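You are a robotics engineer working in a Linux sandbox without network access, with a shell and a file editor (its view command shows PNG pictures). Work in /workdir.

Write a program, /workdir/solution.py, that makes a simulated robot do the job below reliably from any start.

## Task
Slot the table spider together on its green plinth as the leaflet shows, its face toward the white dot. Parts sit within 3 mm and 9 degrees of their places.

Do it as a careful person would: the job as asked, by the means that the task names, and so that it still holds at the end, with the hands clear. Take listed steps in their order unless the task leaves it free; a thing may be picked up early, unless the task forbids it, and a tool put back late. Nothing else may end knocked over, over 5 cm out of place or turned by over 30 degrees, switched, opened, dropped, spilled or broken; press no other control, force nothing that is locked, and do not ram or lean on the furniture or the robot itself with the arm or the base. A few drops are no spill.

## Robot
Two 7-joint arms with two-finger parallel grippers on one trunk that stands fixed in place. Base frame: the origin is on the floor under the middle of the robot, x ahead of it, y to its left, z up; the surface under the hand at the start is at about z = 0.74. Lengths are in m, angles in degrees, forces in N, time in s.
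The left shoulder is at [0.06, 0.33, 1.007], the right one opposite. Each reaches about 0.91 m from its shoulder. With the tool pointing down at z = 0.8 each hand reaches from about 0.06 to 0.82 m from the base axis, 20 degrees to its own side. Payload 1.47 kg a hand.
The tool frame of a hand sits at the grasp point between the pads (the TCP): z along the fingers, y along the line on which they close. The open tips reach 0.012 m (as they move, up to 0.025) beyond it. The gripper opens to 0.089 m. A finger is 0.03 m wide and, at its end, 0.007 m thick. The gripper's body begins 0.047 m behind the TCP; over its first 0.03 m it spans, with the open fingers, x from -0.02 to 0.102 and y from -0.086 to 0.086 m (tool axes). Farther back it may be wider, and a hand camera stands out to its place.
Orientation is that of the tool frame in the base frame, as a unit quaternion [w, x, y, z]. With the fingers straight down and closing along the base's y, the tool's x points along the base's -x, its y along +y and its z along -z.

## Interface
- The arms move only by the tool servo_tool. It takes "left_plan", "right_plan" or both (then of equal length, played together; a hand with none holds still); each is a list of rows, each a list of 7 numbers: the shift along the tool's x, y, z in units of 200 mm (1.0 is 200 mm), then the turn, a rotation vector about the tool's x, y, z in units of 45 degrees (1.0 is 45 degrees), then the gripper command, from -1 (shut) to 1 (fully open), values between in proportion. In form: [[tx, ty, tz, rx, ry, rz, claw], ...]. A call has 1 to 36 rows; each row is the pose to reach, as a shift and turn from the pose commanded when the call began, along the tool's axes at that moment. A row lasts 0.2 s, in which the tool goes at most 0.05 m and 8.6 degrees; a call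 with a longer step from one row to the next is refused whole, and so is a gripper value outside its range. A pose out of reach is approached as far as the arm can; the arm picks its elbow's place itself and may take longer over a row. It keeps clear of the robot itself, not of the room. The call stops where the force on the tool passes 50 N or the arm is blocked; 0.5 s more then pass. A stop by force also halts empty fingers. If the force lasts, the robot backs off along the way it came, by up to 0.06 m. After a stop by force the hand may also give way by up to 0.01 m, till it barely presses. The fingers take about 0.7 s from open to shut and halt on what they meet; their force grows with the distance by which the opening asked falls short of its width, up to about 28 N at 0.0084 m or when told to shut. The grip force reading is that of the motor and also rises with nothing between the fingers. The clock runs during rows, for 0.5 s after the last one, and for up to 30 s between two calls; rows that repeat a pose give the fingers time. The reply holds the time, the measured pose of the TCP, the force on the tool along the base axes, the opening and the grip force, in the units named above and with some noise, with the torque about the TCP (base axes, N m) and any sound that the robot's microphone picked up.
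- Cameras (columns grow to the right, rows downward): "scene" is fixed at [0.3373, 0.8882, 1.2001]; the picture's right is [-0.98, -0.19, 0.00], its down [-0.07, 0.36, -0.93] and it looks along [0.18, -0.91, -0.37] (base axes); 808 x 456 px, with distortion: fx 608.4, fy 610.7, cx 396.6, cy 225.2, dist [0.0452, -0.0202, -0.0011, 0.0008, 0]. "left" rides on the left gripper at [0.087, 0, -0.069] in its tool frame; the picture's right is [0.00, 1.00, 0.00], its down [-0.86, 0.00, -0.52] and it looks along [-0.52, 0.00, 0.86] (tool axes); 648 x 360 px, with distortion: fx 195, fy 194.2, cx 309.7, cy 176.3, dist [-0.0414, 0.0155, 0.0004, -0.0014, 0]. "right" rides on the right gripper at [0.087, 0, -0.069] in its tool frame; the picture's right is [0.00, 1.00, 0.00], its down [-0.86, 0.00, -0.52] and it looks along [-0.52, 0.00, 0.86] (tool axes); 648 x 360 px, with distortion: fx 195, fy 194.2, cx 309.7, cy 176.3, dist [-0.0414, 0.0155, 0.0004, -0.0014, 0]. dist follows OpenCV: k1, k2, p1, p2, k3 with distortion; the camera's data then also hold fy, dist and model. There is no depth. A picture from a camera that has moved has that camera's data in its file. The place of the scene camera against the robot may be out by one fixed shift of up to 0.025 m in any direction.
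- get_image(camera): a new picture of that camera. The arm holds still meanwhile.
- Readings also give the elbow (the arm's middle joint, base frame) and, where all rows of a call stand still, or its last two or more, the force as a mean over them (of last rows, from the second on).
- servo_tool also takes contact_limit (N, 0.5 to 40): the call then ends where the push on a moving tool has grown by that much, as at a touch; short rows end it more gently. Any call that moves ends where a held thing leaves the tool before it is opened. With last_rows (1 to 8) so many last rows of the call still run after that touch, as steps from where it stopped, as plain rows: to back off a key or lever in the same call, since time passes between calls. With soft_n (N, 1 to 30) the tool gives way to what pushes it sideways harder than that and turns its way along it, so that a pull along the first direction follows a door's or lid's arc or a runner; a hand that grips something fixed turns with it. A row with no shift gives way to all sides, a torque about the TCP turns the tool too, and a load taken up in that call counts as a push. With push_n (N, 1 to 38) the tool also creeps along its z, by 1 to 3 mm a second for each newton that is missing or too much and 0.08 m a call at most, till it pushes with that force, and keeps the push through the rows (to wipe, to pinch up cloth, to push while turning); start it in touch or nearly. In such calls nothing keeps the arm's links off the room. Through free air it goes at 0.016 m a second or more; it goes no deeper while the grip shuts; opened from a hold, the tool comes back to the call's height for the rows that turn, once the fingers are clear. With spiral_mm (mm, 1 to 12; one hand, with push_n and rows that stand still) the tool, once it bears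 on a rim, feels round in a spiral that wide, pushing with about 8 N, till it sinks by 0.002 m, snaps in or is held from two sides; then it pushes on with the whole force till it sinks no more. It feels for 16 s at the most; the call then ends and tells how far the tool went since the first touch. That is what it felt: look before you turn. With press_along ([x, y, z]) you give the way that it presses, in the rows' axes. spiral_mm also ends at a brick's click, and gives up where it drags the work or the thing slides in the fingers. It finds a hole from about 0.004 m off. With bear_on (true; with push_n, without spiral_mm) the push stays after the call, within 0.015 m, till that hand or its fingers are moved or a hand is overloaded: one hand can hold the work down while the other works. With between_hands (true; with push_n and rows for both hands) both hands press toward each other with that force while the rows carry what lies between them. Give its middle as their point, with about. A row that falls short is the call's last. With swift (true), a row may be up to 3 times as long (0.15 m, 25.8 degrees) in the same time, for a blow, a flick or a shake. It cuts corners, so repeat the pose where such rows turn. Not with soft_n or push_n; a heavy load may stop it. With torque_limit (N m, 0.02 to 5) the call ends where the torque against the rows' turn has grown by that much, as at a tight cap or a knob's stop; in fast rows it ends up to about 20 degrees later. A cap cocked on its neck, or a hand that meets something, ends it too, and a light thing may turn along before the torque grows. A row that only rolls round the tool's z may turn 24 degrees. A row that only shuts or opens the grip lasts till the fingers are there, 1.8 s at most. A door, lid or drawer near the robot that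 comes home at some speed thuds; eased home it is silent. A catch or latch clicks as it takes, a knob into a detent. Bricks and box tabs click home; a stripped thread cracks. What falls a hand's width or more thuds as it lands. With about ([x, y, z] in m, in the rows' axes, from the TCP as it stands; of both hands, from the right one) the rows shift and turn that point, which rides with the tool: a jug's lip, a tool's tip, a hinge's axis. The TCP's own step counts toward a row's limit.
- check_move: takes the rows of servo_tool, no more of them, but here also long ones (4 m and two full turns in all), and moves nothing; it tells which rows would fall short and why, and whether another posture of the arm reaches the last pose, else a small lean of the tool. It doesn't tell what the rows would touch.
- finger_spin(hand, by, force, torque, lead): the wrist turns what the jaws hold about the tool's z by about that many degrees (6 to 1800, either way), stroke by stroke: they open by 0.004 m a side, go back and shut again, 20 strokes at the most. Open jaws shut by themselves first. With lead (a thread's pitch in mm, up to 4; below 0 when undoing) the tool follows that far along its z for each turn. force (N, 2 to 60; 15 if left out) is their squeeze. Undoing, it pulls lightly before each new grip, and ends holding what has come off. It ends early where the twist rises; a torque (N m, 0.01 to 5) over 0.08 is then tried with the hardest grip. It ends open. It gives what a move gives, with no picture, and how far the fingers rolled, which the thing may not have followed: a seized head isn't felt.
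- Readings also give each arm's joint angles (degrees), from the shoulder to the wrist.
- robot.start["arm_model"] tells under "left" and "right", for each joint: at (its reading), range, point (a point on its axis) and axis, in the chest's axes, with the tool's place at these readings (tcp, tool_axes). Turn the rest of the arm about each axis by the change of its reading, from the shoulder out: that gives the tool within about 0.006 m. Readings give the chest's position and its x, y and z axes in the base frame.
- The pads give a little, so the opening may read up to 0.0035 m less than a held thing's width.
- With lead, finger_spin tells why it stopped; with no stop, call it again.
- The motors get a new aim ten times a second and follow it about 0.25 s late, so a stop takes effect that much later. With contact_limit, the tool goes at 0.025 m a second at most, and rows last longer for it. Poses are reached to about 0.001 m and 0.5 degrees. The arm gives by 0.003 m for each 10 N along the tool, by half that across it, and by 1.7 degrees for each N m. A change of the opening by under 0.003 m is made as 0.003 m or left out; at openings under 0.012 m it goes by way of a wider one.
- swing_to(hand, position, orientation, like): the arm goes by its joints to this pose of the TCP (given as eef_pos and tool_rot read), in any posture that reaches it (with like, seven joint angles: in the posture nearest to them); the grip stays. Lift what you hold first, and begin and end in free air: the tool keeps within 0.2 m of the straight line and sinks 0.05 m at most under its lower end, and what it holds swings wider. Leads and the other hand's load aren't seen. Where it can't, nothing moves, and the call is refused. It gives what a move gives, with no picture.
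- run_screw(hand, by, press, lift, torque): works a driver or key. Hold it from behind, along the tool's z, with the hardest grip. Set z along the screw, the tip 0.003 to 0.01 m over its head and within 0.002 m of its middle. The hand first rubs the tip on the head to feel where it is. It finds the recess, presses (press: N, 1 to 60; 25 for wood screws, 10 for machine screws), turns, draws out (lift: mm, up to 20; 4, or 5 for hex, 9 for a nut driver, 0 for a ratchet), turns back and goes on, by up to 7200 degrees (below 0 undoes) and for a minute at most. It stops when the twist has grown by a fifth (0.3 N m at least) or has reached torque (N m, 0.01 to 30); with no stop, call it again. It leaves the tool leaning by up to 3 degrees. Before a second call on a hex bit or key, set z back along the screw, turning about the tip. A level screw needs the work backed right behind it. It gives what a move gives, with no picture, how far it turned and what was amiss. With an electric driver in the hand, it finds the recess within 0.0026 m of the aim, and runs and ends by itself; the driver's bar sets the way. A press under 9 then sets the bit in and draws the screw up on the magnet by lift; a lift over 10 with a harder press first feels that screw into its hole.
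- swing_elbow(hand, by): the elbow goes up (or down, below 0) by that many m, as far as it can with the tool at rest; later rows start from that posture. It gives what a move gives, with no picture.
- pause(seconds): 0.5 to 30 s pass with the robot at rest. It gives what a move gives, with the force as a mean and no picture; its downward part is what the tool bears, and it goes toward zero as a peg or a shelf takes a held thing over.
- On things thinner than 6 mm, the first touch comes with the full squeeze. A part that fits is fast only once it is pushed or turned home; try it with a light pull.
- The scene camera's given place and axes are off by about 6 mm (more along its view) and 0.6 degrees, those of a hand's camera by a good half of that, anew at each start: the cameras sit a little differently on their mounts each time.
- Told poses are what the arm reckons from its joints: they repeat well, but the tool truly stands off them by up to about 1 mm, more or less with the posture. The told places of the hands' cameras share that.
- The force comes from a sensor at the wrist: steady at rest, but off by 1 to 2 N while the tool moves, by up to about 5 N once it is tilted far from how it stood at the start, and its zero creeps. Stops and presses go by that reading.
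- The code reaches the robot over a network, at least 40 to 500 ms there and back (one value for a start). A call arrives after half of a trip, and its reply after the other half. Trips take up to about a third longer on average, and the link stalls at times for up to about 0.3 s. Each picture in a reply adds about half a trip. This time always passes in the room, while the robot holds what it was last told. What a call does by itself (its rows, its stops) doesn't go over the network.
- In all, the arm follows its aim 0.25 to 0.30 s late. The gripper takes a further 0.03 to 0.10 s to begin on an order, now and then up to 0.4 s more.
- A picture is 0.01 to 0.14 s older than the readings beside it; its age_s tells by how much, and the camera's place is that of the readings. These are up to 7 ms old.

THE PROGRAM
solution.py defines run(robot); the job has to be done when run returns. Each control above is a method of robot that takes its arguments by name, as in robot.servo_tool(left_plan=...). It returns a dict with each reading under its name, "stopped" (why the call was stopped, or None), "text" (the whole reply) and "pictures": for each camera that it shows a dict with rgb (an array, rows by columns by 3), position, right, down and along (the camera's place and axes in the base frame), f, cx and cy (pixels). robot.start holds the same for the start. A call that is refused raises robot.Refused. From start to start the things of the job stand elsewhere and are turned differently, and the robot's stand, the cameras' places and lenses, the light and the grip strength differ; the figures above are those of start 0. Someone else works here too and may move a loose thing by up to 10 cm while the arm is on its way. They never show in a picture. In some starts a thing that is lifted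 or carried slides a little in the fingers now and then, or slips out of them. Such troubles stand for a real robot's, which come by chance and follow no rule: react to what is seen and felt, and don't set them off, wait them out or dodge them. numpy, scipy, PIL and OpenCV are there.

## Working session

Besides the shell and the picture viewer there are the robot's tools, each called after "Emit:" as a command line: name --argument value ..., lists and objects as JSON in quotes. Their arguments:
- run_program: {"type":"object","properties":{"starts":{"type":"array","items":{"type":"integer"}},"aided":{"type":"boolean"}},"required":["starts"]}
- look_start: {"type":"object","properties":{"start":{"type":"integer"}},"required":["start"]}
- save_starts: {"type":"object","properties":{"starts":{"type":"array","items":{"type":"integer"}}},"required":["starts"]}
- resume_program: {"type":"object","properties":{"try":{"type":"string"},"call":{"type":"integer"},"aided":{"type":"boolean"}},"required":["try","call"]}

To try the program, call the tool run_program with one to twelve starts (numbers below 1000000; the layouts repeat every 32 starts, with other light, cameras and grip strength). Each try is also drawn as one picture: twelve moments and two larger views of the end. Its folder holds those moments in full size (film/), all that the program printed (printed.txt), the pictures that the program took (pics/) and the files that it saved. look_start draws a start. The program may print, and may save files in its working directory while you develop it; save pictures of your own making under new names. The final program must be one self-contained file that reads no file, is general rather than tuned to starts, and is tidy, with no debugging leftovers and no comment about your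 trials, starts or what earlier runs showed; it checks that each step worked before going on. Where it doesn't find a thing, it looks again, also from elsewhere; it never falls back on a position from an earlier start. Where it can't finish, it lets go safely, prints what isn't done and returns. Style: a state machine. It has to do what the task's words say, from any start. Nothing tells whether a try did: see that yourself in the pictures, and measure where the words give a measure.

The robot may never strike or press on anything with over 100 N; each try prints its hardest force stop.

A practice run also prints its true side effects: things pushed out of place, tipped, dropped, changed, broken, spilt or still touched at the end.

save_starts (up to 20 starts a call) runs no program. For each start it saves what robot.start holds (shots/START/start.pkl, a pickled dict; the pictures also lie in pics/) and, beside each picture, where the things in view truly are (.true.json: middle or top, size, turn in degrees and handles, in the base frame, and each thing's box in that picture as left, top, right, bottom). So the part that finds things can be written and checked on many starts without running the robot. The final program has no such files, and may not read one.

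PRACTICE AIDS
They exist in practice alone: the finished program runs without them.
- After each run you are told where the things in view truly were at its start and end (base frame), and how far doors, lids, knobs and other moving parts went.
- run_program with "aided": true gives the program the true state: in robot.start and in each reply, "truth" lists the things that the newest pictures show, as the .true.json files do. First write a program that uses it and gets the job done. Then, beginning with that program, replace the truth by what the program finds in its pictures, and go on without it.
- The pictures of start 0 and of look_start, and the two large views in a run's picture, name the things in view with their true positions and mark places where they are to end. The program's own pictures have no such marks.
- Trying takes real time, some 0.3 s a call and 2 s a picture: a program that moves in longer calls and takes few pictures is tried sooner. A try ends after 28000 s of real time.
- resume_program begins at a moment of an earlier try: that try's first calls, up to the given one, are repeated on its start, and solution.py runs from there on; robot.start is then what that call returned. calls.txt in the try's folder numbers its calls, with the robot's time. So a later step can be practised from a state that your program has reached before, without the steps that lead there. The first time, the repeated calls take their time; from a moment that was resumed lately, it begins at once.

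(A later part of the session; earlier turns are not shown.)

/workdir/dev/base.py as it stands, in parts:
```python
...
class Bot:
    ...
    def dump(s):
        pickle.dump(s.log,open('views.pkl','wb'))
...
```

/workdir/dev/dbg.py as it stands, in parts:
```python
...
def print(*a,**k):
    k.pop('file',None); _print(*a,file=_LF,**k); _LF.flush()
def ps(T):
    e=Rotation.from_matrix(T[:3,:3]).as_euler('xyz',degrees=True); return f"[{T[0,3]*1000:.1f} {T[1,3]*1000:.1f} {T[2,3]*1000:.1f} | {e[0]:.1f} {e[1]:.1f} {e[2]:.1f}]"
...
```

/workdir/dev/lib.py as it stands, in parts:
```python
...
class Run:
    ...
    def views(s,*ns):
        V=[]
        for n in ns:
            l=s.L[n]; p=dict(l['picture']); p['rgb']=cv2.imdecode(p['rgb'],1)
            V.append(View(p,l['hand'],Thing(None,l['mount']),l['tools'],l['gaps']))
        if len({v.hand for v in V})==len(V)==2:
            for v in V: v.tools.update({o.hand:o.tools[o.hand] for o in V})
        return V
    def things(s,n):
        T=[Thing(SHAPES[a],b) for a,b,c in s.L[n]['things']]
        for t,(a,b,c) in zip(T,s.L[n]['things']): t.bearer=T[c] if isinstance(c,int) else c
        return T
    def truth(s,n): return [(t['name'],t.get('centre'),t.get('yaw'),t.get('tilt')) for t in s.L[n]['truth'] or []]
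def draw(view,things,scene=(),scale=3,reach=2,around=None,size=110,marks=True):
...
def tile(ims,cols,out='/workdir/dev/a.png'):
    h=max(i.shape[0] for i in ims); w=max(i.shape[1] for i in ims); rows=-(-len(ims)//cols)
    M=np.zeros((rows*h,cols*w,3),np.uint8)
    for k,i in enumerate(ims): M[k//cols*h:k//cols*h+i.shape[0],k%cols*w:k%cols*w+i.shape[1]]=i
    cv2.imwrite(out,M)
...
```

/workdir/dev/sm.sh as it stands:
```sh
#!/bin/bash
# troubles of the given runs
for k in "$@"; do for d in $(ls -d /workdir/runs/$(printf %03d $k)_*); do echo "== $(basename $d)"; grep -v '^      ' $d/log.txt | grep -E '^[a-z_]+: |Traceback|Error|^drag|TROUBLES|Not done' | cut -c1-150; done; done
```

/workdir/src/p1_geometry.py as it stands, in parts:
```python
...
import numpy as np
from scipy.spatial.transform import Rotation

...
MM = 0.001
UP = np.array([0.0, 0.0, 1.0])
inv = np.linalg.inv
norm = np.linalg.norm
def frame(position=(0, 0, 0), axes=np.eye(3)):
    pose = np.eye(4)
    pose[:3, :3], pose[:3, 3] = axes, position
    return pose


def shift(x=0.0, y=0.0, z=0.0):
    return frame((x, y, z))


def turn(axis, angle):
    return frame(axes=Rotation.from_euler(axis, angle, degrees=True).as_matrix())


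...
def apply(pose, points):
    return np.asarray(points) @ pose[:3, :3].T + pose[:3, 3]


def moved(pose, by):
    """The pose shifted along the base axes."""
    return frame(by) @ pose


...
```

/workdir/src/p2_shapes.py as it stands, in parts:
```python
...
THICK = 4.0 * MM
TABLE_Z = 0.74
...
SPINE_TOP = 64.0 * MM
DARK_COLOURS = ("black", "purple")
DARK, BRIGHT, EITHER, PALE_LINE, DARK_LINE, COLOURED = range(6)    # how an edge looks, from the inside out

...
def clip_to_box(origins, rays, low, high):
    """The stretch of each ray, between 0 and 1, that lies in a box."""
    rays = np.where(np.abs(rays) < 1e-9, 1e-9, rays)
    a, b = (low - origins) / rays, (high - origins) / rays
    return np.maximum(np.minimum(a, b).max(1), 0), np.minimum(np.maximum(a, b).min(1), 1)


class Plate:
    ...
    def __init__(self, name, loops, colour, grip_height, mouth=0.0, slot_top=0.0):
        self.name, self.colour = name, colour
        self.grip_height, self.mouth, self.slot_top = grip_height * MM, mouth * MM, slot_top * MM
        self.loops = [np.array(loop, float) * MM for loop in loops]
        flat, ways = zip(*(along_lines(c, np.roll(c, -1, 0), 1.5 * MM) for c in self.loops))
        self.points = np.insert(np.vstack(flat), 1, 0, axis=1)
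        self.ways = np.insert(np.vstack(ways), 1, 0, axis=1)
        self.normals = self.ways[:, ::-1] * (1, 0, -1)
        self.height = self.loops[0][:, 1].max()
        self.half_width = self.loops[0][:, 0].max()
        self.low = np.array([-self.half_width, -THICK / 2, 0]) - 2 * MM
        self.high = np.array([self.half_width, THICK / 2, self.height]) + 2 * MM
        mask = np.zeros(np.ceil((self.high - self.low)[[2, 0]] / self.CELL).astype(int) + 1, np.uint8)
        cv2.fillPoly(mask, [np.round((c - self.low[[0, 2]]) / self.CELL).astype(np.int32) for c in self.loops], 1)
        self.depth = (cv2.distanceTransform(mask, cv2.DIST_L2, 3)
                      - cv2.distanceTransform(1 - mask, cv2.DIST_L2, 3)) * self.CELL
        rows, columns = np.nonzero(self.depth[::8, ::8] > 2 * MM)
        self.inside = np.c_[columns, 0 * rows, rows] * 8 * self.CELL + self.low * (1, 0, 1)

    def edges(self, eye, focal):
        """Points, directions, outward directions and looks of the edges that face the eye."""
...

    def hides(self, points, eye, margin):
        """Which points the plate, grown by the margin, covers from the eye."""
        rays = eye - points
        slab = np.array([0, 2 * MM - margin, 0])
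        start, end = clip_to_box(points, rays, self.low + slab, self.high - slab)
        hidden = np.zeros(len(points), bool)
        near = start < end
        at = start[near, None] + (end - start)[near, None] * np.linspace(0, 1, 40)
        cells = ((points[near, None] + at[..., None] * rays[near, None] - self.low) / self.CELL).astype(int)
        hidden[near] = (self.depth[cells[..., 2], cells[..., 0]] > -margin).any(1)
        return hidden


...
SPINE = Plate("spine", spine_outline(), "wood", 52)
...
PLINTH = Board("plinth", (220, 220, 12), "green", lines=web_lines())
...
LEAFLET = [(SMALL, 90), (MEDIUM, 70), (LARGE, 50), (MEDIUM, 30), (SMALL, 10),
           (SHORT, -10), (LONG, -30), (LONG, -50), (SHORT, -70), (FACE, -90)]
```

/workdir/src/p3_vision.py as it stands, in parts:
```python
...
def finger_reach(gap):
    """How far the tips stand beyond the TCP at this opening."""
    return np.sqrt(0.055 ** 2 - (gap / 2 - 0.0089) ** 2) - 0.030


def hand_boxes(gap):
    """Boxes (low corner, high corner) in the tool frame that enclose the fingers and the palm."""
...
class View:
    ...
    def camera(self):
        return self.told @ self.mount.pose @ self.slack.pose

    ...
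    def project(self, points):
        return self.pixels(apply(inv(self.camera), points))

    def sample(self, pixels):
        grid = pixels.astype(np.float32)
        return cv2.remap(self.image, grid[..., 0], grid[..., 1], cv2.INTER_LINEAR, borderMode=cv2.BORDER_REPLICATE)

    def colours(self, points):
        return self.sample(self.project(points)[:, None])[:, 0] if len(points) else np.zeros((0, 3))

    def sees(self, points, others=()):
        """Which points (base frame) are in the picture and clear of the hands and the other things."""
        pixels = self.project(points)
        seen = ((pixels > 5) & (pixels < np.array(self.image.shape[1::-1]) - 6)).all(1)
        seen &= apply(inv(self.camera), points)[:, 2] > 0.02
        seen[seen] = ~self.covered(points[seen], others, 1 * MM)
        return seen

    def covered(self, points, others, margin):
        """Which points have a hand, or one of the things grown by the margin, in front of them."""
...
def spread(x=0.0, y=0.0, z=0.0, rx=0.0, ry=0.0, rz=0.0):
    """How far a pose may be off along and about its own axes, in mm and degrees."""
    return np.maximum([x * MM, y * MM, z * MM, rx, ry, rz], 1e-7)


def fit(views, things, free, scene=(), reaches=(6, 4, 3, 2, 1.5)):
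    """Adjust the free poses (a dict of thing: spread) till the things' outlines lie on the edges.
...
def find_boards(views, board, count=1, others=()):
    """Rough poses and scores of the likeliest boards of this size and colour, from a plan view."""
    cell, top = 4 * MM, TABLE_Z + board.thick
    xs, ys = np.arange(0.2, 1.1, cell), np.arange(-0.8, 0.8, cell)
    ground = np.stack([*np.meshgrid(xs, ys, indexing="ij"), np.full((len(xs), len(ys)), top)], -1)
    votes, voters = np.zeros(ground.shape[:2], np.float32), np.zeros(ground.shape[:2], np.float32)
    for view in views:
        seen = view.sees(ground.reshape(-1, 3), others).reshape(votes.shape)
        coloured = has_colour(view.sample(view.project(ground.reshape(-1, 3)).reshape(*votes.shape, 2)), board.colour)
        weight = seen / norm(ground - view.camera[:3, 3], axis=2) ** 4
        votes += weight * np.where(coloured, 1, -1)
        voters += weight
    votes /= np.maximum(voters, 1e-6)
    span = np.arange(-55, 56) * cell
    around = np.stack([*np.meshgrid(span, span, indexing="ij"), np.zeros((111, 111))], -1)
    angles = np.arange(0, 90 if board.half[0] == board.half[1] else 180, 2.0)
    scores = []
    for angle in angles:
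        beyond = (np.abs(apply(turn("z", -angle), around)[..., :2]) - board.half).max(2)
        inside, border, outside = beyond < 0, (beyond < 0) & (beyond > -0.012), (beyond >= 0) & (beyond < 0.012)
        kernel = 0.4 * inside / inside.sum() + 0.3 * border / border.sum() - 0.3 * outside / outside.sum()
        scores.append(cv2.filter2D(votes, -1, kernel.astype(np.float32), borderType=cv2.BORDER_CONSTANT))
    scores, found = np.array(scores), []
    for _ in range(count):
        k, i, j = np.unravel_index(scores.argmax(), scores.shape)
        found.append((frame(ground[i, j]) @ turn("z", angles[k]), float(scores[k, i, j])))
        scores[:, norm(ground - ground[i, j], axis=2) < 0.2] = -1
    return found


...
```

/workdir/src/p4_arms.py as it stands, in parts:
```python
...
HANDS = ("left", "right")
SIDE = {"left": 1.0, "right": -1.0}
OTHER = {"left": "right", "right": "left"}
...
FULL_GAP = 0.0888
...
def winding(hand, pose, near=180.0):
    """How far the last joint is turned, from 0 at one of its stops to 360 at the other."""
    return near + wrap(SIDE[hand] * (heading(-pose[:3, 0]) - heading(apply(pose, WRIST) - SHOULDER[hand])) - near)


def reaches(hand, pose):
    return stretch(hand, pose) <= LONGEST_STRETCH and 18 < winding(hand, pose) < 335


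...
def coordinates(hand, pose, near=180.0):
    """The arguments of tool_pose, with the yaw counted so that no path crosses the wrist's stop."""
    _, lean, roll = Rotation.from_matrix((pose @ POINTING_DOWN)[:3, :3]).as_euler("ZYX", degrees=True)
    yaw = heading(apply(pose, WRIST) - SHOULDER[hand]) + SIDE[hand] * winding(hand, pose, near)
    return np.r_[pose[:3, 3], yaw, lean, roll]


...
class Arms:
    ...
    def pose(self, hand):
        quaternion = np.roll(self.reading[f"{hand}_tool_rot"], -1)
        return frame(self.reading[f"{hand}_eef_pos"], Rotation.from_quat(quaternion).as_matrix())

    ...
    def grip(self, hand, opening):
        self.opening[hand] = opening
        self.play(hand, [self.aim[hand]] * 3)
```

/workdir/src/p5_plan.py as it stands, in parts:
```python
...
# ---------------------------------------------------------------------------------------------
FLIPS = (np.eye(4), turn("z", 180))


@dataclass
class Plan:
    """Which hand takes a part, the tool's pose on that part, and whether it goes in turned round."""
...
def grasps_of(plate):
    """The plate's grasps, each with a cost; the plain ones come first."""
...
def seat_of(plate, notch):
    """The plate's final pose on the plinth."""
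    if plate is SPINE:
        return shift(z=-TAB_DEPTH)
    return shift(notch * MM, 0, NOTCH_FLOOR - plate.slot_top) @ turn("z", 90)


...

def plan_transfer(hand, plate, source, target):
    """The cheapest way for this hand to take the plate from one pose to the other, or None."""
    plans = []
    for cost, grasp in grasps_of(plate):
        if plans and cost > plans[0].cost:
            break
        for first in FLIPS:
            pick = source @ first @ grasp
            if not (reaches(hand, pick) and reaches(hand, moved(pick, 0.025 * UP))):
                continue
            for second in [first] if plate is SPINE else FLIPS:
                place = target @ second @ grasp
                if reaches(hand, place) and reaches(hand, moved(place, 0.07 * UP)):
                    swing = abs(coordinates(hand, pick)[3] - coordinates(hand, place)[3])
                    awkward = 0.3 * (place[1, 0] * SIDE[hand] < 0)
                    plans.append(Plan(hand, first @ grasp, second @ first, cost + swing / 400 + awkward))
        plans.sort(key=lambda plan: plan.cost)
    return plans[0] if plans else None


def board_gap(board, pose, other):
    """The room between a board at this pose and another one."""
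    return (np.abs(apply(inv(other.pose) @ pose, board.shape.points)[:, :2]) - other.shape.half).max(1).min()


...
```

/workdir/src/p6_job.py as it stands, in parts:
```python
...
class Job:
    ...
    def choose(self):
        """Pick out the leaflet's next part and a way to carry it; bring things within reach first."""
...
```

```bash
cd /workdir; bash dev/sm.sh 17; grep -h DROP runs/017*/log.txt; cat > dev/d0.py <<'E'
from lib import *
ims=[]
for d in sorted(glob.glob('/workdir/runs/017_*/drops.json')):
    R=Run('17:'+d.split('start')[1].split('/')[0])
    for D in json.load(open(d)):
        v,=R.views(D['ns'][1]); T=R.things(D['ns'][1])
        c=v.project(np.array([D['spot']]))[0]
        im=cv2.getRectSubPix(v.image[:,:,::-1].clip(0,255).astype(np.uint8),(330,250),tuple(c.astype(float)))[::-1,::-1].copy()
        cv2.putText(im,d.split('_')[1].split('/')[0]+' '+T[D['index']].shape.name,(3,14),0,.5,(0,0,255),1); ims.append(im)
tile(ims,4)
E
cd dev; python3 d0.py
```

```text
== 017_start1
dropping: the right hand did not arrive: stopped in row 17 (right hand): the held thing left the tool; the commanded pose is now the measured one
Not done: spine, small disc, medium disc, large disc, medium disc, small disc, short leg pair, long leg pair, long leg pair, short leg pair, face
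== 017_start10
drag n=25 t=52.7 spine ['disc rack', array([-0.01,  0.  ,  0.  ])] 
drag n=223 t=399.7 long leg pair ['leg rack', array([-0.03,  0.  ,  0.  ])] 
seat: the long leg pair stopped 18 mm over its seat
survey: cannot see the long leg pair and the short leg pair and the medium disc and the medium disc
survey: cannot see the long leg pair and the short leg pair and the medium disc and the medium disc
survey: cannot see the long leg pair and the short leg pair and the medium disc and the medium disc
== 017_start13
drag n=46 t=85.6 small disc ['plinth', array([-0.1,  0. ,  0. ])] 
== 017_start4
drag n=45 t=89.3 small disc ['plinth', array([-0.12,  0.  ,  0.  ])] 
dropping: the left hand did not arrive: stopped in row 11 (left hand): the held thing left the tool; the commanded pose is now the measured one
Not done: short leg pair, long leg pair, long leg pair, short leg pair, face
DROP 2 medium disc 0.22 [ 0.58 -0.14  0.81]
DROP 4 medium disc 0.39 [ 0.66 -0.31  0.84]
DROP 6 short leg pair 0.69 [0.64 0.25 0.88]
DROP 7 long leg pair 0.95 [0.66 0.07 0.88]
DROP 5 small disc 0.59 [ 0.6  -0.33  0.87]
DROP 8 long leg pair 0.8 [ 0.63 -0.    0.88]
DROP 9 short leg pair 0.33 [0.52 0.17 0.83]
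DROP 10 face 0.3 [ 0.53 -0.43  0.82]
DROP 4 medium disc 0.41 [ 0.64 -0.32  0.84]
DROP 5 small disc 0.87 [ 0.6  -0.02  0.88]
```

View /workdir/dev/a.png

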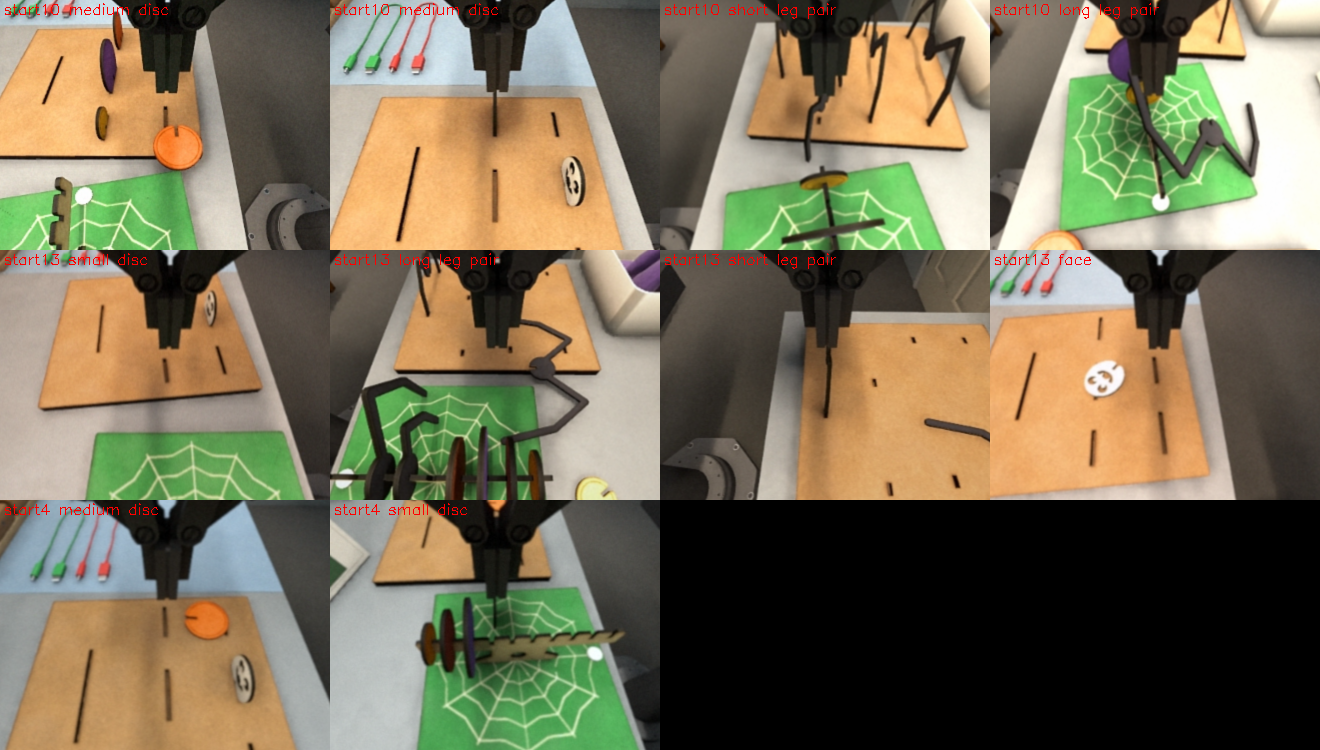

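```bash
cd /workdir; python3 - <<'E'
p='src/p3_vision.py'; s=open(p).read()
s=s.replace('''    def sample(self, pixels):
        grid = pixels.astype(np.float32)
        return cv2.remap(self.image, grid[..., 0], grid[..., 1], cv2.INTER_LINEAR, borderMode=cv2.BORDER_REPLICATE)
''','''    def footprint(self, height):
        """Where each pixel's ray meets a level plane."""
        grid = np.indices(self.image.shape[1::-1], float).T.reshape(-1, 1, 2)
        flat = cv2.undistortPoints((grid - self.centre) / self.focal, np.eye(3), np.array(self.lens))[:, 0]
        rays = np.insert(flat, 2, 1, axis=1) @ self.camera[:3, :3].T
        return self.camera[:3, 3] + rays * (height - self.camera[2, 3]) / np.minimum(rays[:, 2:], -0.05)

    def sample(self, pixels):
        return cv2.remap(self.image, pixels.astype(np.float32), None, cv2.INTER_LINEAR, borderMode=cv2.BORDER_REPLICATE)
''')
open(p,'w').write(s)
p='src/p2_shapes.py'; s=open(p).read()
s=s.replace('''        self.inside = np.c_[columns, 0 * rows, rows] * 8 * self.CELL + self.low * (1, 0, 1)
''','''        self.inside = np.c_[columns, 0 * rows, rows] * 8 * self.CELL + self.low * (1, 0, 1)
        self.middle = np.array([0, 0, self.height / 2])
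''')
s=s.replace('''    def hides(self, points, eye, margin):
        start, end = clip_to_box(points, eye - points, np.r_[-self.half''','''    def beyond(self, points):
        """How far outside the board's rim each point lies, seen from above."""
        return (np.abs(points[..., :2]) - self.half).max(-1)

    def hides(self, points, eye, margin):
        start, end = clip_to_box(points, eye - points, np.r_[-self.half''')
open(p,'w').write(s)
p='src/p3_vision.py'; s=open(p).read()
s=s.replace("beyond = (np.abs(apply(turn(\"z\", -angle), around)[..., :2]) - board.half).max(2)","beyond = board.beyond(apply(turn(\"z\", -angle), around))")
open(p,'w').write(s)
p='src/p5_plan.py'; s=open(p).read()
s=s.replace("return (np.abs(apply(inv(other.pose) @ pose, board.shape.points)[:, :2]) - other.shape.half).max(1).min()","return other.shape.beyond(apply(inv(other.pose) @ pose, board.shape.points)).min()")
open(p,'w').write(s)
E
cat > src/p3b_loose.py <<'E'
# ---------------------------------------------------------------------------------------------
# Finding a part that has fallen: it may lie, stand or lean anywhere
# ---------------------------------------------------------------------------------------------
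def ground_height(points, boards):
    """The height of the board or the table under each point."""
    height = np.full(points.shape[:-1], TABLE_Z)
    for board in boards:
        height[board.shape.beyond(apply(inv(board.pose), points)) < 0] = board.pose[2, 3]
    return height


def oddities(view, boards, plates):
    """Three maps of a view: what is unlike bare board or table, thin dark lines, and where both count."""
    table, tops = view.footprint(TABLE_Z), view.footprint(boards[0].pose[2, 3])
    beyond = np.array([board.shape.beyond(apply(inv(board.pose), tops)) for board in boards])
    on_top = beyond.min(0) < 0
    rims = (np.abs(beyond.min(0)) < 2.5 * MM) | (~on_top & view.covered(table, boards, 0))
    counts = ~(rims | view.covered(np.where(on_top[:, None], tops, table), plates, 2 * MM))
    counts = cv2.erode(counts.reshape(view.image.shape[:2]).astype(np.float32), np.ones((3, 3)), borderValue=0)
    kernel = cv2.getStructuringElement(cv2.MORPH_ELLIPSE, (9, 9))
    surface = np.where(on_top, beyond.argmin(0), -1)
    odd = np.zeros(len(surface), np.float32)
    for index in np.unique(surface):
        patterned = index >= 0 and boards[index].shape.lines
        tones = np.log((cv2.morphologyEx(view.image, cv2.MORPH_OPEN, kernel) if patterned else view.image).reshape(-1, 3) + 12)
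        here = surface == index
        typical = here & (counts.ravel() > 0) & (beyond.min(0) < 0.025)
        if typical.sum() > 200:
            change = tones[here] - np.median(tones[typical], axis=0)
            odd[here] = np.maximum((change.std(1) - 0.045) / 0.05, (-change.mean(1) - 0.5) / 0.25)
    grey = view.image.mean(2)
    lines = cv2.morphologyEx(grey, cv2.MORPH_BLACKHAT, kernel[1:-1, 1:-1]) / (cv2.dilate(grey, kernel) + 20)
    lines = cv2.dilate((lines - 0.08) / 0.2, np.ones((3, 3)))
    return np.dstack([np.clip(odd.reshape(grey.shape), 0, 1), np.clip(lines, 0, 1), np.ones_like(grey)]) * counts[..., None]


def find_loose(views, plate, spot, boards, plates):
    """Rough poses and scores for a plate within 0.2 m of a spot, the best first.

    The views' oddities are cast into a grid of cells; random poses then climb toward the best cover of those.
    """
    cell, size = 3 * MM, np.array([134, 134, 50])
    low = np.array([spot[0] - 0.2, spot[1] - 0.2, TABLE_Z - 3.5 * MM])
    centres = low + cell * np.indices(size).reshape(3, -1).T
    votes = np.zeros((len(centres), 3), np.float32)
    for view in views:
        pixels = view.project(centres).astype(np.float32).reshape(size[0], -1, 2)
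        votes += cv2.remap(oddities(view, boards, plates), pixels, None, cv2.INTER_LINEAR).reshape(-1, 3)
    face, line = (votes[:, :2] / (votes[:, 2:] + 0.2) * np.minimum(votes[:, 2:] / 3, 1)).T ** np.array([[3], [1.5]])
    sharp = (np.array([face, line]) * (centres[:, 2] > ground_height(centres, boards) - MM)).reshape(2, *size)

    def some(points):
        return points[np.linspace(0, len(points) - 1, 45).astype(int)]

    inside, rim, ring = (some(p) - plate.middle for p in (plate.inside, plate.points, plate.points + 5 * MM * plate.normals))

    def scores(grids, turns, places):
        def cover(points):
            at = (turns.as_matrix() @ points.T + (places - low)[:, :, None]) / cell + 0.5
            return np.ravel_multi_index(at.astype(int).transpose(1, 0, 2), size, mode="clip")

        face, line = grids.reshape(2, -1)
        return face[cover(inside)].mean(1) + line[cover(rim)].mean(1) - (face + line)[cover(ring)].mean(1)

    random, count = np.random.default_rng(0), 60000
    tilts = np.choose(random.integers(3, size=count), [90 * random.choice([-1, 1], count), 0, random.uniform(-90, 90, count)])
    spins = random.uniform(-180, 180, count) * (tilts != 0)
    turns = Rotation.from_euler("ZXY", np.c_[random.uniform(-180, 180, count), tilts, spins], degrees=True)
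    lure = np.maximum(sharp - [gaussian_filter(grid, 5) for grid in sharp], 0).sum(0).ravel().astype(float) ** 2 + 1e-12
    places = centres[random.choice(len(lure), count, p=lure / lure.sum())] - turns.apply(random.choice(inside, count))
    for blur, keep, strides in (2.0, 400, (8, 6, 5, 4)), (1.0, 150, (4, 3, 3, 2, 2)), (0.5, 40, (2, 1.5, 1, 1, 0.7)):
        grids = gaussian_filter(sharp, (0, blur, blur, blur))
        best = np.argsort(-scores(grids, turns, places))[:keep]
        turns, places = turns[best], places[best]
        for stride in strides:
            steps = random.normal(size=(keep, 40, 6)) * random.random((keep, 40, 1)) * stride * MM
            steps[:, 0] = 0
            parents, steps = np.repeat(np.arange(keep), 40), steps.reshape(-1, 6)
            turns, places = turns[parents] * Rotation.from_rotvec(steps[:, 3:] / plate.half_width), places[parents] + steps[:, :3]
            rating = scores(grids, turns, places)
            best = rating.reshape(keep, 40).argmax(1) + 40 * np.arange(keep)
            turns, places, rating = turns[best], places[best], rating[best]
    return [(frame(places[i], turns[int(i)].as_matrix()) @ frame(-plate.middle), float(rating[i])) for i in np.argsort(-rating)]


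E
sed -i 's/^from scipy.spatial.transform import Rotation/from scipy.ndimage import gaussian_filter\nfrom scipy.spatial.transform import Rotation/' src/p1_geometry.py
ls src; cat > dev/d1.py <<'E'
from lib import *
import time
NAME={'spine':'spider spine','small disc':'small body disc','medium disc':'medium body disc','large disc':'large body disc','face':'spider face','short leg pair':'short leg pair','long leg pair':'long leg pair'}
def cases():
  for d in sorted(glob.glob('/workdir/runs/017_*/drops.json')):
    R=Run('17:'+d.split('start')[1].split('/')[0])
    for D in json.load(open(d)):
        V=R.views(*D['ns']); T=R.things(D['ns'][1]); part=T[D['index']]
        yield d.split('_')[1].split('/')[0],R,D,V,T,part,[t for i,t in enumerate(T) if i>2 and i not in D['lost']]
if __name__=='__main__':
  ims=[]
  for name,R,D,V,T,part,plates in cases():
    t0=time.time(); c=find_loose(V,part.shape,D['spot'],T[:3],plates); dt=time.time()-t0
    part.pose=c[0][0]; mid=apply(part.pose,part.shape.middle)
    tr=sorted([x for n in D['ns'] for x in R.truth(n) if x[0]==NAME[part.shape.name]],key=lambda x:norm(x[1]-mid))[:1]
    r=fit(V,[part],{part:spread(4,4,4,6,8,6)},T[:3]+plates,(5,3,2,1.5))[part]
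    print(name,part.shape.name,f'{dt:.1f}s',np.round([s for _,s in c[:40:10]],2),np.round(mid,3),'fit',np.round(apply(part.pose,part.shape.middle),4),'tilt',round(np.degrees(np.arccos(part.pose[2,2]))),np.round(r,2),[t[1:] for t in tr])
    v=max(V,key=lambda v:v.sees(apply(part.pose,part.shape.points),plates).sum())
    ims.append(draw(v,[part],plates,2,around=part,size=190))
  tile(ims,5)
E
cd dev; python3 d1.py
```

```text
p1_geometry.py
p2_shapes.py
p3_vision.py
p3b_loose.py
p4_arms.py
p5_plan.py
p6_job.py
start10 medium disc 8.2s [0.55 0.51 0.49 0.48] [ 0.479 -0.269  0.748] fit [ 0.4783 -0.2682  0.7452] tilt 105 [  0.17 630.  ] [([0.66, -0.305, 0.773], -90.0, 0)]
start10 medium disc 8.1s [0.85 0.84 0.83 0.83] [ 0.661 -0.305  0.773] fit [ 0.66   -0.3052  0.7727] tilt 3 [  0.95 423.  ] [([0.66, -0.305, 0.773], -90.0, 1)]
start10 short leg pair 8.7s [0.37 0.33 0.32 0.3 ] [0.493 0.328 0.874] fit [0.4936 0.3255 0.8739] tilt 97 [  0.05 758.  ] [([0.576, 0.391, 0.786], -94.0, 0)]
start10 long leg pair 7.8s [0.39 0.34 0.32 0.31] [0.73  0.041 0.788] fit [0.7288 0.0408 0.791 ] tilt 85 [   0.19 1896.  ] [([0.727, 0.036, 0.785], -171.0, 96)]
start13 small disc 8.2s [0.66 0.52 0.46 0.45] [ 0.734 -0.156  0.744] fit [ 0.7347 -0.155   0.7429] tilt 92 [  0.72 269.  ] [([0.736, -0.154, 0.742], 122.0, 90)]
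start13 long leg pair 8.8s [0.98 0.41 0.35 0.31] [ 0.691 -0.001  0.756] fit [ 0.6922 -0.0006  0.7556] tilt 90 [   0.8 1708. ] [([0.692, 0.0, 0.755], -89.0, 90)]
start13 short leg pair 8.5s [0.37 0.34 0.32 0.31] [0.426 0.229 0.73 ] fit [0.4262 0.23   0.7279] tilt 7 [   0.08 1281.  ] [([0.52, 0.165, 0.791], -91.0, 5)]
start13 face 8.7s [0.81 0.78 0.77 0.76] [ 0.592 -0.421  0.76 ] fit [ 0.5957 -0.4169  0.7553] tilt 89 [  0.95 520.  ] [([0.597, -0.416, 0.755], -38.0, 90)]
start4 medium disc 8.6s [0.86 0.83 0.82 0.81] [ 0.581 -0.319  0.757] fit [ 0.5821 -0.3184  0.7546] tilt 86 [  0.9 388. ] [([0.581, -0.319, 0.755], -95.0, 90)]
start4 small disc 8.7s [0.76 0.73 0.71 0.7 ] [ 0.6   -0.019  0.771] fit [ 0.6006 -0.0183  0.7712] tilt 159 [  0.71 389.  ] [([0.6, -0.019, 0.773], -91.0, 0)]
```

```bash
cd /workdir/dev; cat > d2.py <<'E'
from d1 import *
ims=[]
for k,(name,R,D,V,T,part,plates) in enumerate(cases()):
    if k in map(int,sys.argv[1:]):
        for v in V[:5:2]:
            o=oddities(v,T[:3],plates)
            m=np.dstack([o[...,1]*255,o[...,0]*255,(1-o[...,2])*120]).astype(np.uint8)
            a=v.image[:,:,::-1].clip(0,255).astype(np.uint8)
            ims.append(cv2.resize(np.vstack([a[::-1,::-1][60:],m[::-1,::-1][60:]]),None,fx=.75,fy=.75,interpolation=cv2.INTER_AREA))
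tile(ims,3)
E
python3 d2.py 0 2 6
```

```text
(no output)
```

View /workdir/dev/a.png

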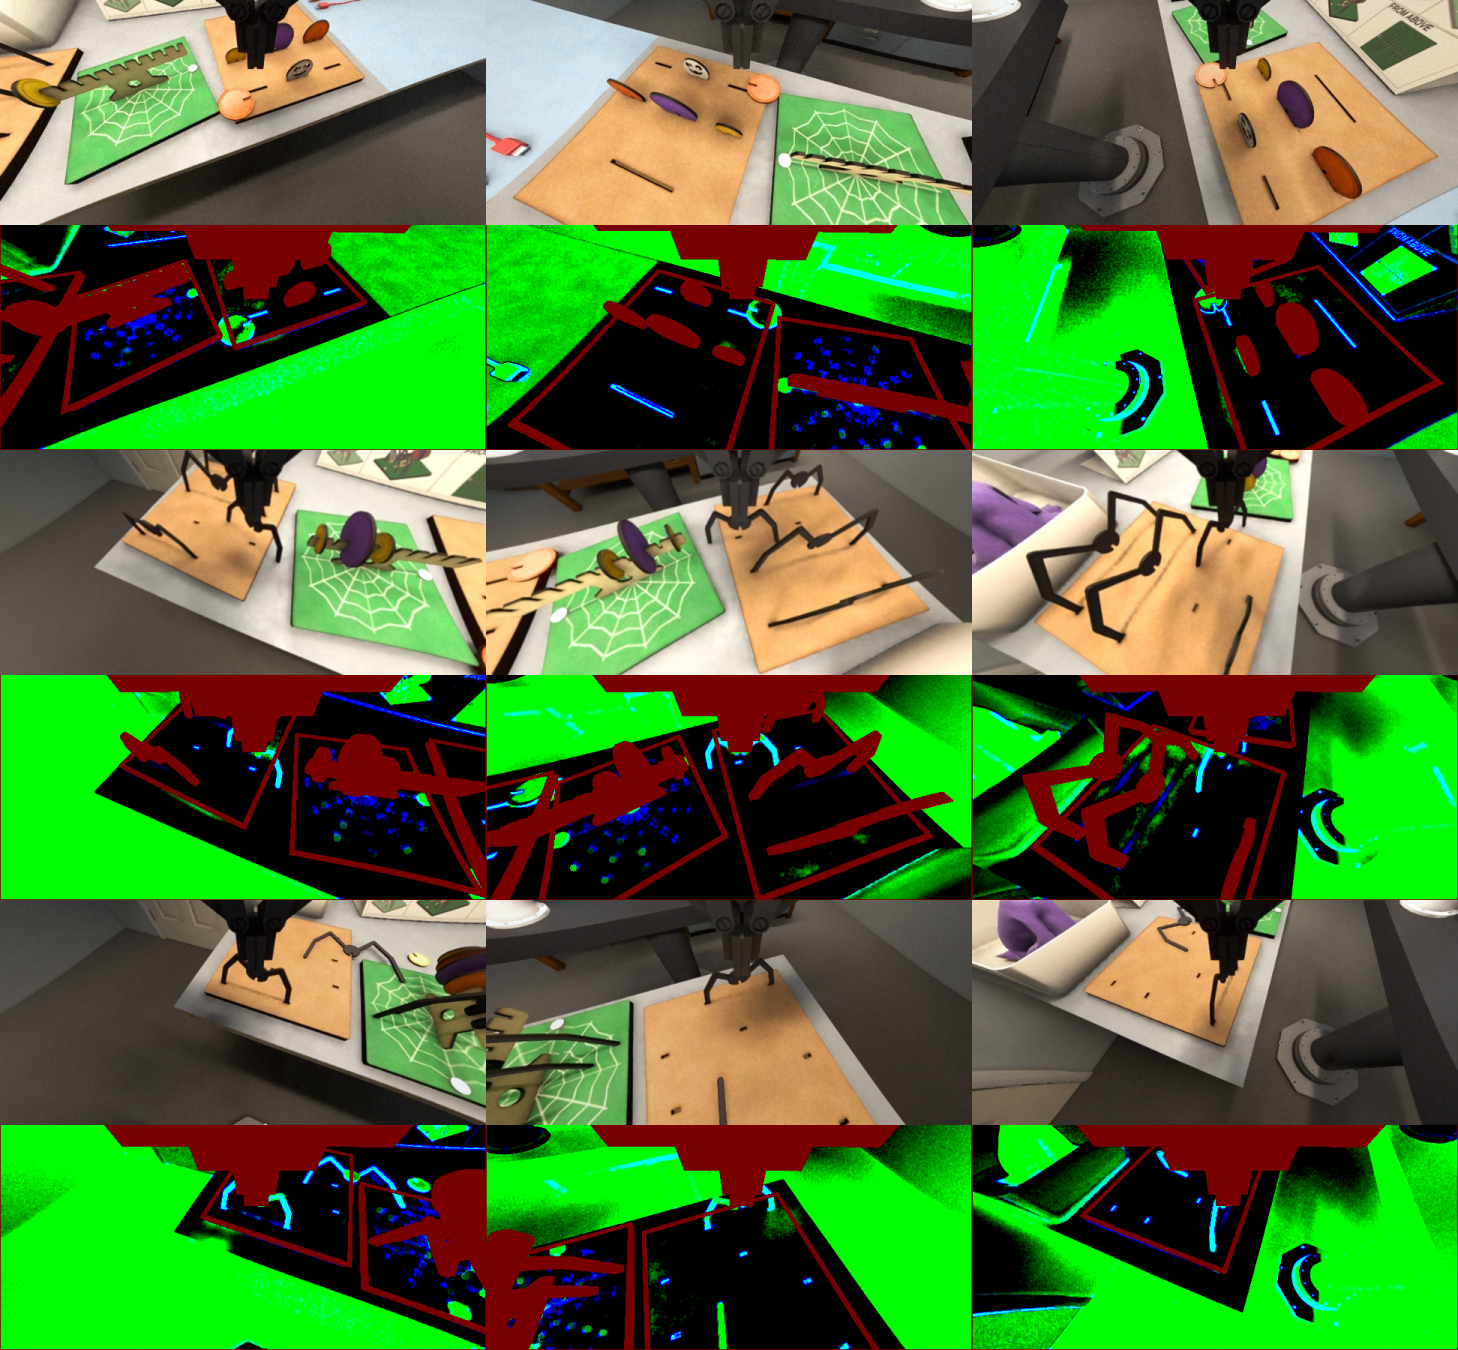

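```bash
cd /workdir; python3 - <<'E'
p='src/p3b_loose.py'; s=open(p).read()
s=s.replace('''    return np.dstack([np.clip(odd.reshape(grey.shape), 0, 1), np.clip(lines, 0, 1), np.ones_like(grey)]) * counts[..., None]
''','''    odd = np.clip(odd.reshape(grey.shape), 0, 1)
    vast = cv2.blur(odd * counts, (95, 95)) > 0.8 * cv2.blur(counts, (95, 95)) + 0.02      # the floor, or a mat
    counts[(cv2.dilate(vast.astype(np.uint8), np.ones((95, 95))) > 0) & (beyond.min(0).reshape(grey.shape) > 0) & (odd > 0.3)] = 0
    return np.dstack([odd, np.clip(lines, 0, 1), np.ones_like(grey)]) * counts[..., None]
''')
s=s.replace('''    face, line = (votes[:, :2] / (votes[:, 2:] + 0.2) * np.minimum(votes[:, 2:] / 3, 1)).T ** np.array([[3], [1.5]])
    sharp = (np.array([face, line]) * (centres[:, 2] > ground_height(centres, boards) - MM)).reshape(2, *size)
''','''    face, line = (votes[:, :2] / np.maximum(votes[:, 2:], 2.5)).T ** np.array([[2.5], [1.5]])
    sharp = (np.array([face, line]) * (centres[:, 2] > ground_height(centres, boards) - MM)).reshape(2, *size)
    sharp[:, [0, -1]] = sharp[:, :, [0, -1]] = sharp[..., -1] = 0
''')
open(p,'w').write(s)
E
cd dev; python3 d1.py
```

```text
start10 medium disc 8.9s [0.6  0.57 0.55 0.53] [ 0.565 -0.094  0.757] fit [ 0.5652 -0.0964  0.7547] tilt 90 [  0.74 436.  ] [([0.565, -0.096, 0.755], 3.0, 90)]
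start10 medium disc 8.4s [1.   0.98 0.98 0.97] [ 0.66  -0.306  0.773] fit [ 0.66   -0.3051  0.7728] tilt 1 [  0.94 419.  ] [([0.66, -0.305, 0.773], -90.0, 1)]
start10 short leg pair 9.0s [0.88 0.85 0.83 0.33] [0.639 0.247 0.787] fit [0.6389 0.2461 0.7894] tilt 6 [   0.96 1126.  ] [([0.639, 0.246, 0.789], -112.0, 6)]
start10 long leg pair 9.1s [0.88 0.46 0.41 0.39] [0.728 0.037 0.786] fit [0.727  0.0366 0.785 ] tilt 96 [   0.78 2094.  ] [([0.727, 0.036, 0.785], -171.0, 96)]
start13 small disc 9.4s [0.79 0.76 0.73 0.7 ] [ 0.733 -0.156  0.744] fit [ 0.7346 -0.1551  0.743 ] tilt 92 [  0.72 279.  ] [([0.736, -0.154, 0.742], 122.0, 90)]
start13 long leg pair 9.0s [1.16 1.13 1.11 0.5 ] [ 0.692 -0.001  0.756] fit [ 0.6921 -0.0006  0.7556] tilt 90 [   0.8 1732. ] [([0.692, 0.0, 0.755], -89.0, 90)]
start13 short leg pair 10.2s [0.69 0.4  0.37 0.36] [0.52  0.165 0.791] fit [0.5202 0.165  0.7914] tilt 5 [  0.97 968.  ] [([0.52, 0.165, 0.791], -91.0, 5)]
start13 face 8.5s [0.9  0.88 0.87 0.86] [ 0.595 -0.42   0.76 ] fit [ 0.5951 -0.4172  0.7549] tilt 93 [  0.63 447.  ] [([0.597, -0.416, 0.755], -38.0, 90)]
start4 medium disc 8.7s [0.99 0.94 0.94 0.93] [ 0.581 -0.318  0.758] fit [ 0.5823 -0.3184  0.7548] tilt 87 [  0.9 319. ] [([0.581, -0.319, 0.755], -95.0, 90)]
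start4 small disc 9.7s [0.89 0.86 0.84 0.84] [ 0.601 -0.02   0.77 ] fit [ 0.6005 -0.0183  0.7721] tilt 0 [  0.86 380.  ] [([0.6, -0.019, 0.773], -91.0, 0)]
```

```bash
cd /workdir; cat >> src/p3b_loose.py <<'E'
def turn_to_slot(views, part, others):
    """Turn a round plate about its middle till its slot lies on the one in the views."""
    plate = part.shape
    line = np.outer(np.linspace(2.5 * MM, plate.slot_top - 1.5 * MM, 6), UP)

    def contrast(pose):
        steps = []
        for view in views:
            seen = line[view.sees(apply(pose, line), others)]
            slot, *flanks = (np.log(view.colours(apply(pose, seen + (x * MM, 0, 0))) + 20) for x in (0, -5.5, 5.5))
            steps.extend(np.minimum(*(norm(slot - flank, axis=1) for flank in flanks)) - norm(np.subtract(*flanks), axis=1))
        return (np.mean(steps) if len(steps) > 5 else 0.0) + 0.1 * pose[2, 2]

    part.pose = max((part.pose @ frame(plate.middle) @ turn("y", angle) @ frame(-plate.middle) for angle in range(0, 360, 4)), key=contrast)


def settle(views, part, guess, others):
    """Fit a loose part from a rough pose. Returns the share of its outline that has an edge."""
    outcomes = []
    for flip in FLIPS if part.shape is SPINE else FLIPS[:1]:
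        part.pose = guess @ flip
        fit(views, [part], {part: spread(4, 4, 4, 6, 8, 6)}, others, (5, 3, 2))
        if part.shape.round:
            turn_to_slot(views, part, others)
        share, count = fit(views, [part], {part: spread(2, 2, 2, 4, 4, 4)}, others, (3, 2, 1.5))[part]
        outcomes.append((share * min(count / 120, 1), part.pose))
    share, part.pose = max(outcomes, key=lambda outcome: outcome[0])
    return share


E
python3 - <<'E'
p='src/p2_shapes.py'; s=open(p).read()
s=s.replace("""        self.middle = np.array([0, 0, self.height / 2])
""","""        self.middle = np.array([0, 0, self.height / 2])
        self.round = self.half_width < 0.6 * self.height
""")
s=s.replace('''DARK_COLOURS = ("black", "purple")
''','''FLIPS = (np.eye(4), turn("z", 180))
DARK_COLOURS = ("black", "purple")
''')
open(p,'w').write(s)
p='src/p5_plan.py'; s=open(p).read()
s=s.replace('''FLIPS = (np.eye(4), turn("z", 180))


''','''''')
a=s.index("def plan_transfer"); b=s.index("def board_gap")
s=s[:a]+'''def plan_transfer(hand, plate, source, target, allowed=lambda tool: True):
    """The cheapest way for this hand to take the plate from one pose to the other, or None."""
    plans = []
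    for cost, grasp in grasps_of(plate):
        if plans and cost > plans[0].cost:
            break
        for first in FLIPS:
            pick = source @ first @ grasp
            if not (reaches(hand, pick) and reaches(hand, moved(pick, 0.025 * UP))):
                continue
            for second in [first] if plate is SPINE else FLIPS:
                place = target @ second @ grasp
                if reaches(hand, place) and reaches(hand, moved(place, 0.07 * UP)) and allowed(pick):
                    swing = abs(coordinates(hand, pick)[3] - coordinates(hand, place)[3])
                    awkward = 0.3 * (place[1, 0] * SIDE[hand] < 0)
                    plans.append(Plan(hand, first @ grasp, second @ first, cost + swing / 400 + awkward))
        plans.sort(key=lambda plan: plan.cost)
    return plans[0] if plans else None


'''+s[b:]
s+='''# ---------------------------------------------------------------------------------------------
# Planning how to get a fallen part back into a hand
# ---------------------------------------------------------------------------------------------
FINGER_HALF = 15.5 * MM
PLAY = 12 * MM                # by which the fingers stand wider than what they are to take
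CAMERA_AND_WRIST = np.array([((0.06, -0.024, -0.11), (0.104, 0.024, -0.048)), ((-0.055, -0.07, -0.3), (0.075, 0.07, -0.105))])


@dataclass
class Pinch:
    """A grip on a loose plate: the hand, the tool's pose on the plate and the width between the pads."""
    hand: str
    grasp: np.ndarray
    width: float


def tilt(pose):
    """How far a tool is from pointing down."""
    return float(np.degrees(np.arccos(np.clip(-pose[2, 2], -1, 1))))


def hand_solids(gap):
    return np.vstack([hand_boxes(gap), CAMERA_AND_WRIST])


def hand_points(gap):
    grid = np.array(list(product(np.linspace(0, 1, 7), np.linspace(0, 1, 3), np.linspace(0, 1, 7))))
    return np.vstack([low + grid * (high - low) for low, high in hand_solids(gap)])


def hand_room(tool, gap, points):
    """How near the nearest of the points comes to the hand."""
    local, solids = apply(inv(tool), points)[:, None], hand_solids(gap)
    return np.maximum(solids[:, 0] - local, local - solids[:, 1]).max(2).min(initial=0.05)


def approach(tool):
    """The poses by which a hand comes to a grip."""
    back = tool @ shift(z=-0.03)
    return [moved(back, 0.05 * UP), moved(back, 0.025 * UP), back, tool @ shift(z=-0.015), tool]


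class Clutter:
    """What a hand has to keep clear of near the table."""

    def __init__(self, things):
        self.boards = [thing for thing in things if isinstance(thing.shape, Board)]
        self.points = np.vstack([np.zeros((1, 3))] + [apply(thing.place(), np.vstack([thing.shape.points[::3], thing.shape.inside[::8]]))
                                                    for thing in things if thing not in self.boards])

    def room(self, hand, tool, gap):
        """The least room on the way to this pose; below zero if the hand cannot get there."""
        if tilt(tool) > 50 or not (reaches(hand, tool) and reaches(hand, approach(tool)[1])):
            return -1.0
        hull = apply(tool, hand_points(gap))
        over_ground = (hull[:, 2] - ground_height(hull, self.boards)).min() + 3 * MM
        near = self.points[norm(self.points - tool[:3, 3], axis=1) < 0.2]
        return over_ground if over_ground < 0 else min(hand_room(pose, gap, near) for pose in approach(tool)) - THICK / 2

    def free_spots(self):
        """Places on the racks where a part can be laid down, the roomiest first."""
        spots = np.vstack([apply(board.pose, [(x, y, 0) for x in np.arange(-0.08, 0.081, 0.02) for y in np.arange(-0.09, 0.07, 0.02)])
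                           for board in self.boards if board.shape is not PLINTH])
        room = np.minimum(norm(spots[:, None, :2] - self.points[:, :2], axis=2).min(1), 0.1)
        return spots[np.argsort(0.02 * np.abs(spots[:, 1]) - room)]


def edge_pinches(plate, pose):
    """Grasps (cost, tool's pose on the plate, width) on two opposite edges of a plate, from its upper face."""
    inward, grasps = np.array([0, -1.0 if pose[2, 1] > 0 else 1.0, 0]), []
    for point, way, normal in zip(plate.points[::3], plate.ways[::3], plate.normals[::3]):
        along, across = ((plate.points - point) @ np.array([way, -normal]).T).T
        width = across[(np.abs(along) < 1 * MM) & (across > 2 * MM)].min(initial=1)
        strip = across[(np.abs(along) < FINGER_HALF + 2 * MM) & (across > -0.02) & (across < width + 0.02)]
        if 6 * MM < width < FULL_GAP - PLAY and np.ptp(strip) < width + 1.6 * MM:
            site = frame(point - normal * width / 2 + inward * THICK / 2, np.array([np.cross(normal, inward), normal, inward]).T)
            for pitch in 0, -15, 15, -30, 30:
                corner = shift(x=-3 * MM * np.sign(pitch)) @ turn("y", pitch) @ shift(x=FINGER_HALF * np.sign(pitch))
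                grasps.append(((pitch / 15) ** 2, site @ corner @ shift(z=-finger_reach(width)), width))
    return grasps


def face_pinches(plate):
    """Grasps on the two faces of a plate, from any side."""
    return [(1.0, frame(point - 10 * MM * normal, np.array([np.cross(across, -normal), across, -normal]).T) @ shift(z=-finger_reach(THICK)), THICK)
            for point, normal in zip(plate.points[::6], plate.normals[::6]) for across in np.array([(0, 1, 0), (0, -1, 0)])
            if plate.hides(point[None] - 6 * MM * normal + (0, 0.01, 0), point - 6 * MM * normal - (0, 0.01, 0), -1 * MM)[0]]


def roomy_pinches(part, grasps, clutter, random):
    """Those of the grasps that a hand can get to, the best first."""
    ranked = []
    for hand, (cost, grasp, width) in product(HANDS, grasps):
        tool = part.pose @ grasp
        room = clutter.room(hand, tool, width + PLAY)
        if room > 0 and (width > THICK or hand_room(grasp, width + PLAY, part.shape.points) > 2 * MM):
            leverage = norm(apply(grasp, (0, 0, finger_reach(width))) - part.shape.middle)
            ranked.append((cost + (tilt(tool) / 30) ** 2 + 0.012 / (room + 0.002) + 10 * leverage + random.random(), Pinch(hand, grasp, width)))
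    return [pinch for _, pinch in sorted(ranked, key=lambda entry: entry[0])]


def plan_handover(pinch, plate, middle, target):
    """The pose in which to hold out a plate that is pinched by its edges, and the other hand's plan; or None."""
    giver, taker = pinch.hand, OTHER[pinch.hand]
    facing = FLIPS[int(pinch.grasp[1, 2] * SIDE[giver] > 0)]
    hull = np.vstack([apply(pinch.grasp, hand_points(gap)) for gap in (pinch.width, pinch.width + PLAY)])

    def easy(hand, tool):
        return tilt(tool) < 56 and reaches(hand, tool) and 50 < winding(hand, tool) < 310

    for swivel, slope in product((0, -30, 30), (45, 30, 55)):
        pose = frame(middle) @ turn("z", swivel) @ turn("x", slope * SIDE[giver]) @ facing @ shift(z=-plate.grip_height)
        if easy(giver, pose @ pinch.grasp):
            plan = plan_transfer(taker, plate, pose, target, lambda tool: easy(taker, tool) and min(
                hand_room(inv(pose) @ tool @ shift(z=-back), THICK + 1.5 * PLAY, hull) for back in (0, 0.02, 0.04)) > 1.5 * MM)
            if plan:
                return pose, plan
    return None


'''
open(p,'w').write(s)
E
cat > dev/d3.py <<'E'
from d1 import *
import os
if not os.path.exists('loose.pkl') or len(sys.argv)>1:
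  out=[];ims=[]
  for name,R,D,V,T,part,plates in cases():
    c=find_loose(V,part.shape,D['spot'],T[:3],plates)
    sh=settle(V,part,c[0][0],T[:3]+plates); print(name,part.shape.name,round(sh,2),ps(part.pose)); out.append(part.pose)
    v=max(V,key=lambda v:v.sees(apply(part.pose,part.shape.points),plates).sum())
    ims.append(draw(v,[part],plates,*((4,) if part.shape.round else (2,)),around=part,size=80 if part.shape.round else 160))
  tile(ims,5); pickle.dump(out,open('loose.pkl','wb'))
for (name,R,D,V,T,part,plates),pose in zip(cases(),pickle.load(open('loose.pkl','rb'))):
    part.pose=pose; C=Clutter(T[:3]+plates); t0=time.time(); plate=part.shape
    target=T[0].pose@seat_of(plate,next(n for p,n in LEAFLET if p is plate))
    direct=[(h,round(p.cost,1)) for h in HANDS for p in [plan_transfer(h,plate,pose,target,lambda tool:C.room(h,tool,0.02)>0)] if p]
    E=edge_pinches(plate,pose); P=roomy_pinches(part,E,C,np.random.default_rng(0)); t1=time.time()
    H=next(((i,p.hand,round(p.width*1000),round(tilt(pose@p.grasp)),round(h[1].cost,1)) for i,p in enumerate(P) for h in [plan_handover(p,plate,(0.55,0,0.97),target)] if h),None)
    print(name,plate.name,'direct',direct,'edge',len(E),len(P),H,'face',len(roomy_pinches(part,face_pinches(plate),C,np.random.default_rng(0))),f'{t1-t0:.1f} {time.time()-t1:.1f}')
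E
cd dev; python3 d3.py 1
```

```text
start10 medium disc 0.76 [593.77 -93.21 753.99 | -88.53 -1.66 96.70]
start10 medium disc 0.94 [659.99 -305.08 743.30 | 0.03 -0.08 89.55]
start10 short leg pair 0.96 [640.55 250.26 747.11 | -0.03 6.07 -111.79]
start10 long leg pair 0.78 [721.47 91.45 791.17 | -97.33 -28.74 -170.67]
start13 small disc 0.87 [753.23 -144.02 741.68 | 90.32 0.30 -60.48]
start13 long leg pair 0.8 [636.63 -0.99 755.65 | -90.01 0.05 -89.62]
start13 short leg pair 0.97 [518.56 168.55 749.11 | -2.25 4.79 -90.68]
start13 face 0.7 [601.37 -390.98 755.72 | 90.59 -0.42 -12.12]
start4 medium disc 0.9 [611.62 -321.10 752.78 | -86.27 -0.10 84.74]
start4 small disc 0.86 [600.56 -18.13 751.58 | -0.16 -0.72 88.68]
start10 medium disc direct [] edge 185 262 (2, 'right', 60, 2, np.float64(0.0)) face 0 0.7 0.3
start10 medium disc direct [('right', np.float64(4.5))] edge 185 0 None face 10 0.0 0.0
start10 short leg pair direct [('left', np.float64(0.1)), ('right', np.float64(9.4))] edge 170 0 None face 17 0.0 0.1
start10 long leg pair direct [] edge 320 7 None face 0 0.1 0.0
start13 small disc direct [] edge 115 21 (12, 'right', 42, 0, np.float64(9.6)) face 0 0.2 0.3
start13 long leg pair direct [] edge 320 109 (0, 'left', 7, 0, np.float64(9.2)) face 0 0.7 0.1
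start13 short leg pair direct [('left', np.float64(0.0)), ('right', np.float64(0.0))] edge 170 0 None face 22 0.0 0.0
start13 face direct [] edge 170 158 (10, 'right', 50, 1, np.float64(0.2)) face 0 0.1 1.7
start4 medium disc direct [] edge 185 150 (8, 'right', 60, 4, np.float64(0.2)) face 0 0.2 0.7
start4 small disc direct [('left', np.float64(0.3)), ('right', np.float64(1.3))] edge 115 0 None face 6 0.0 0.0
```

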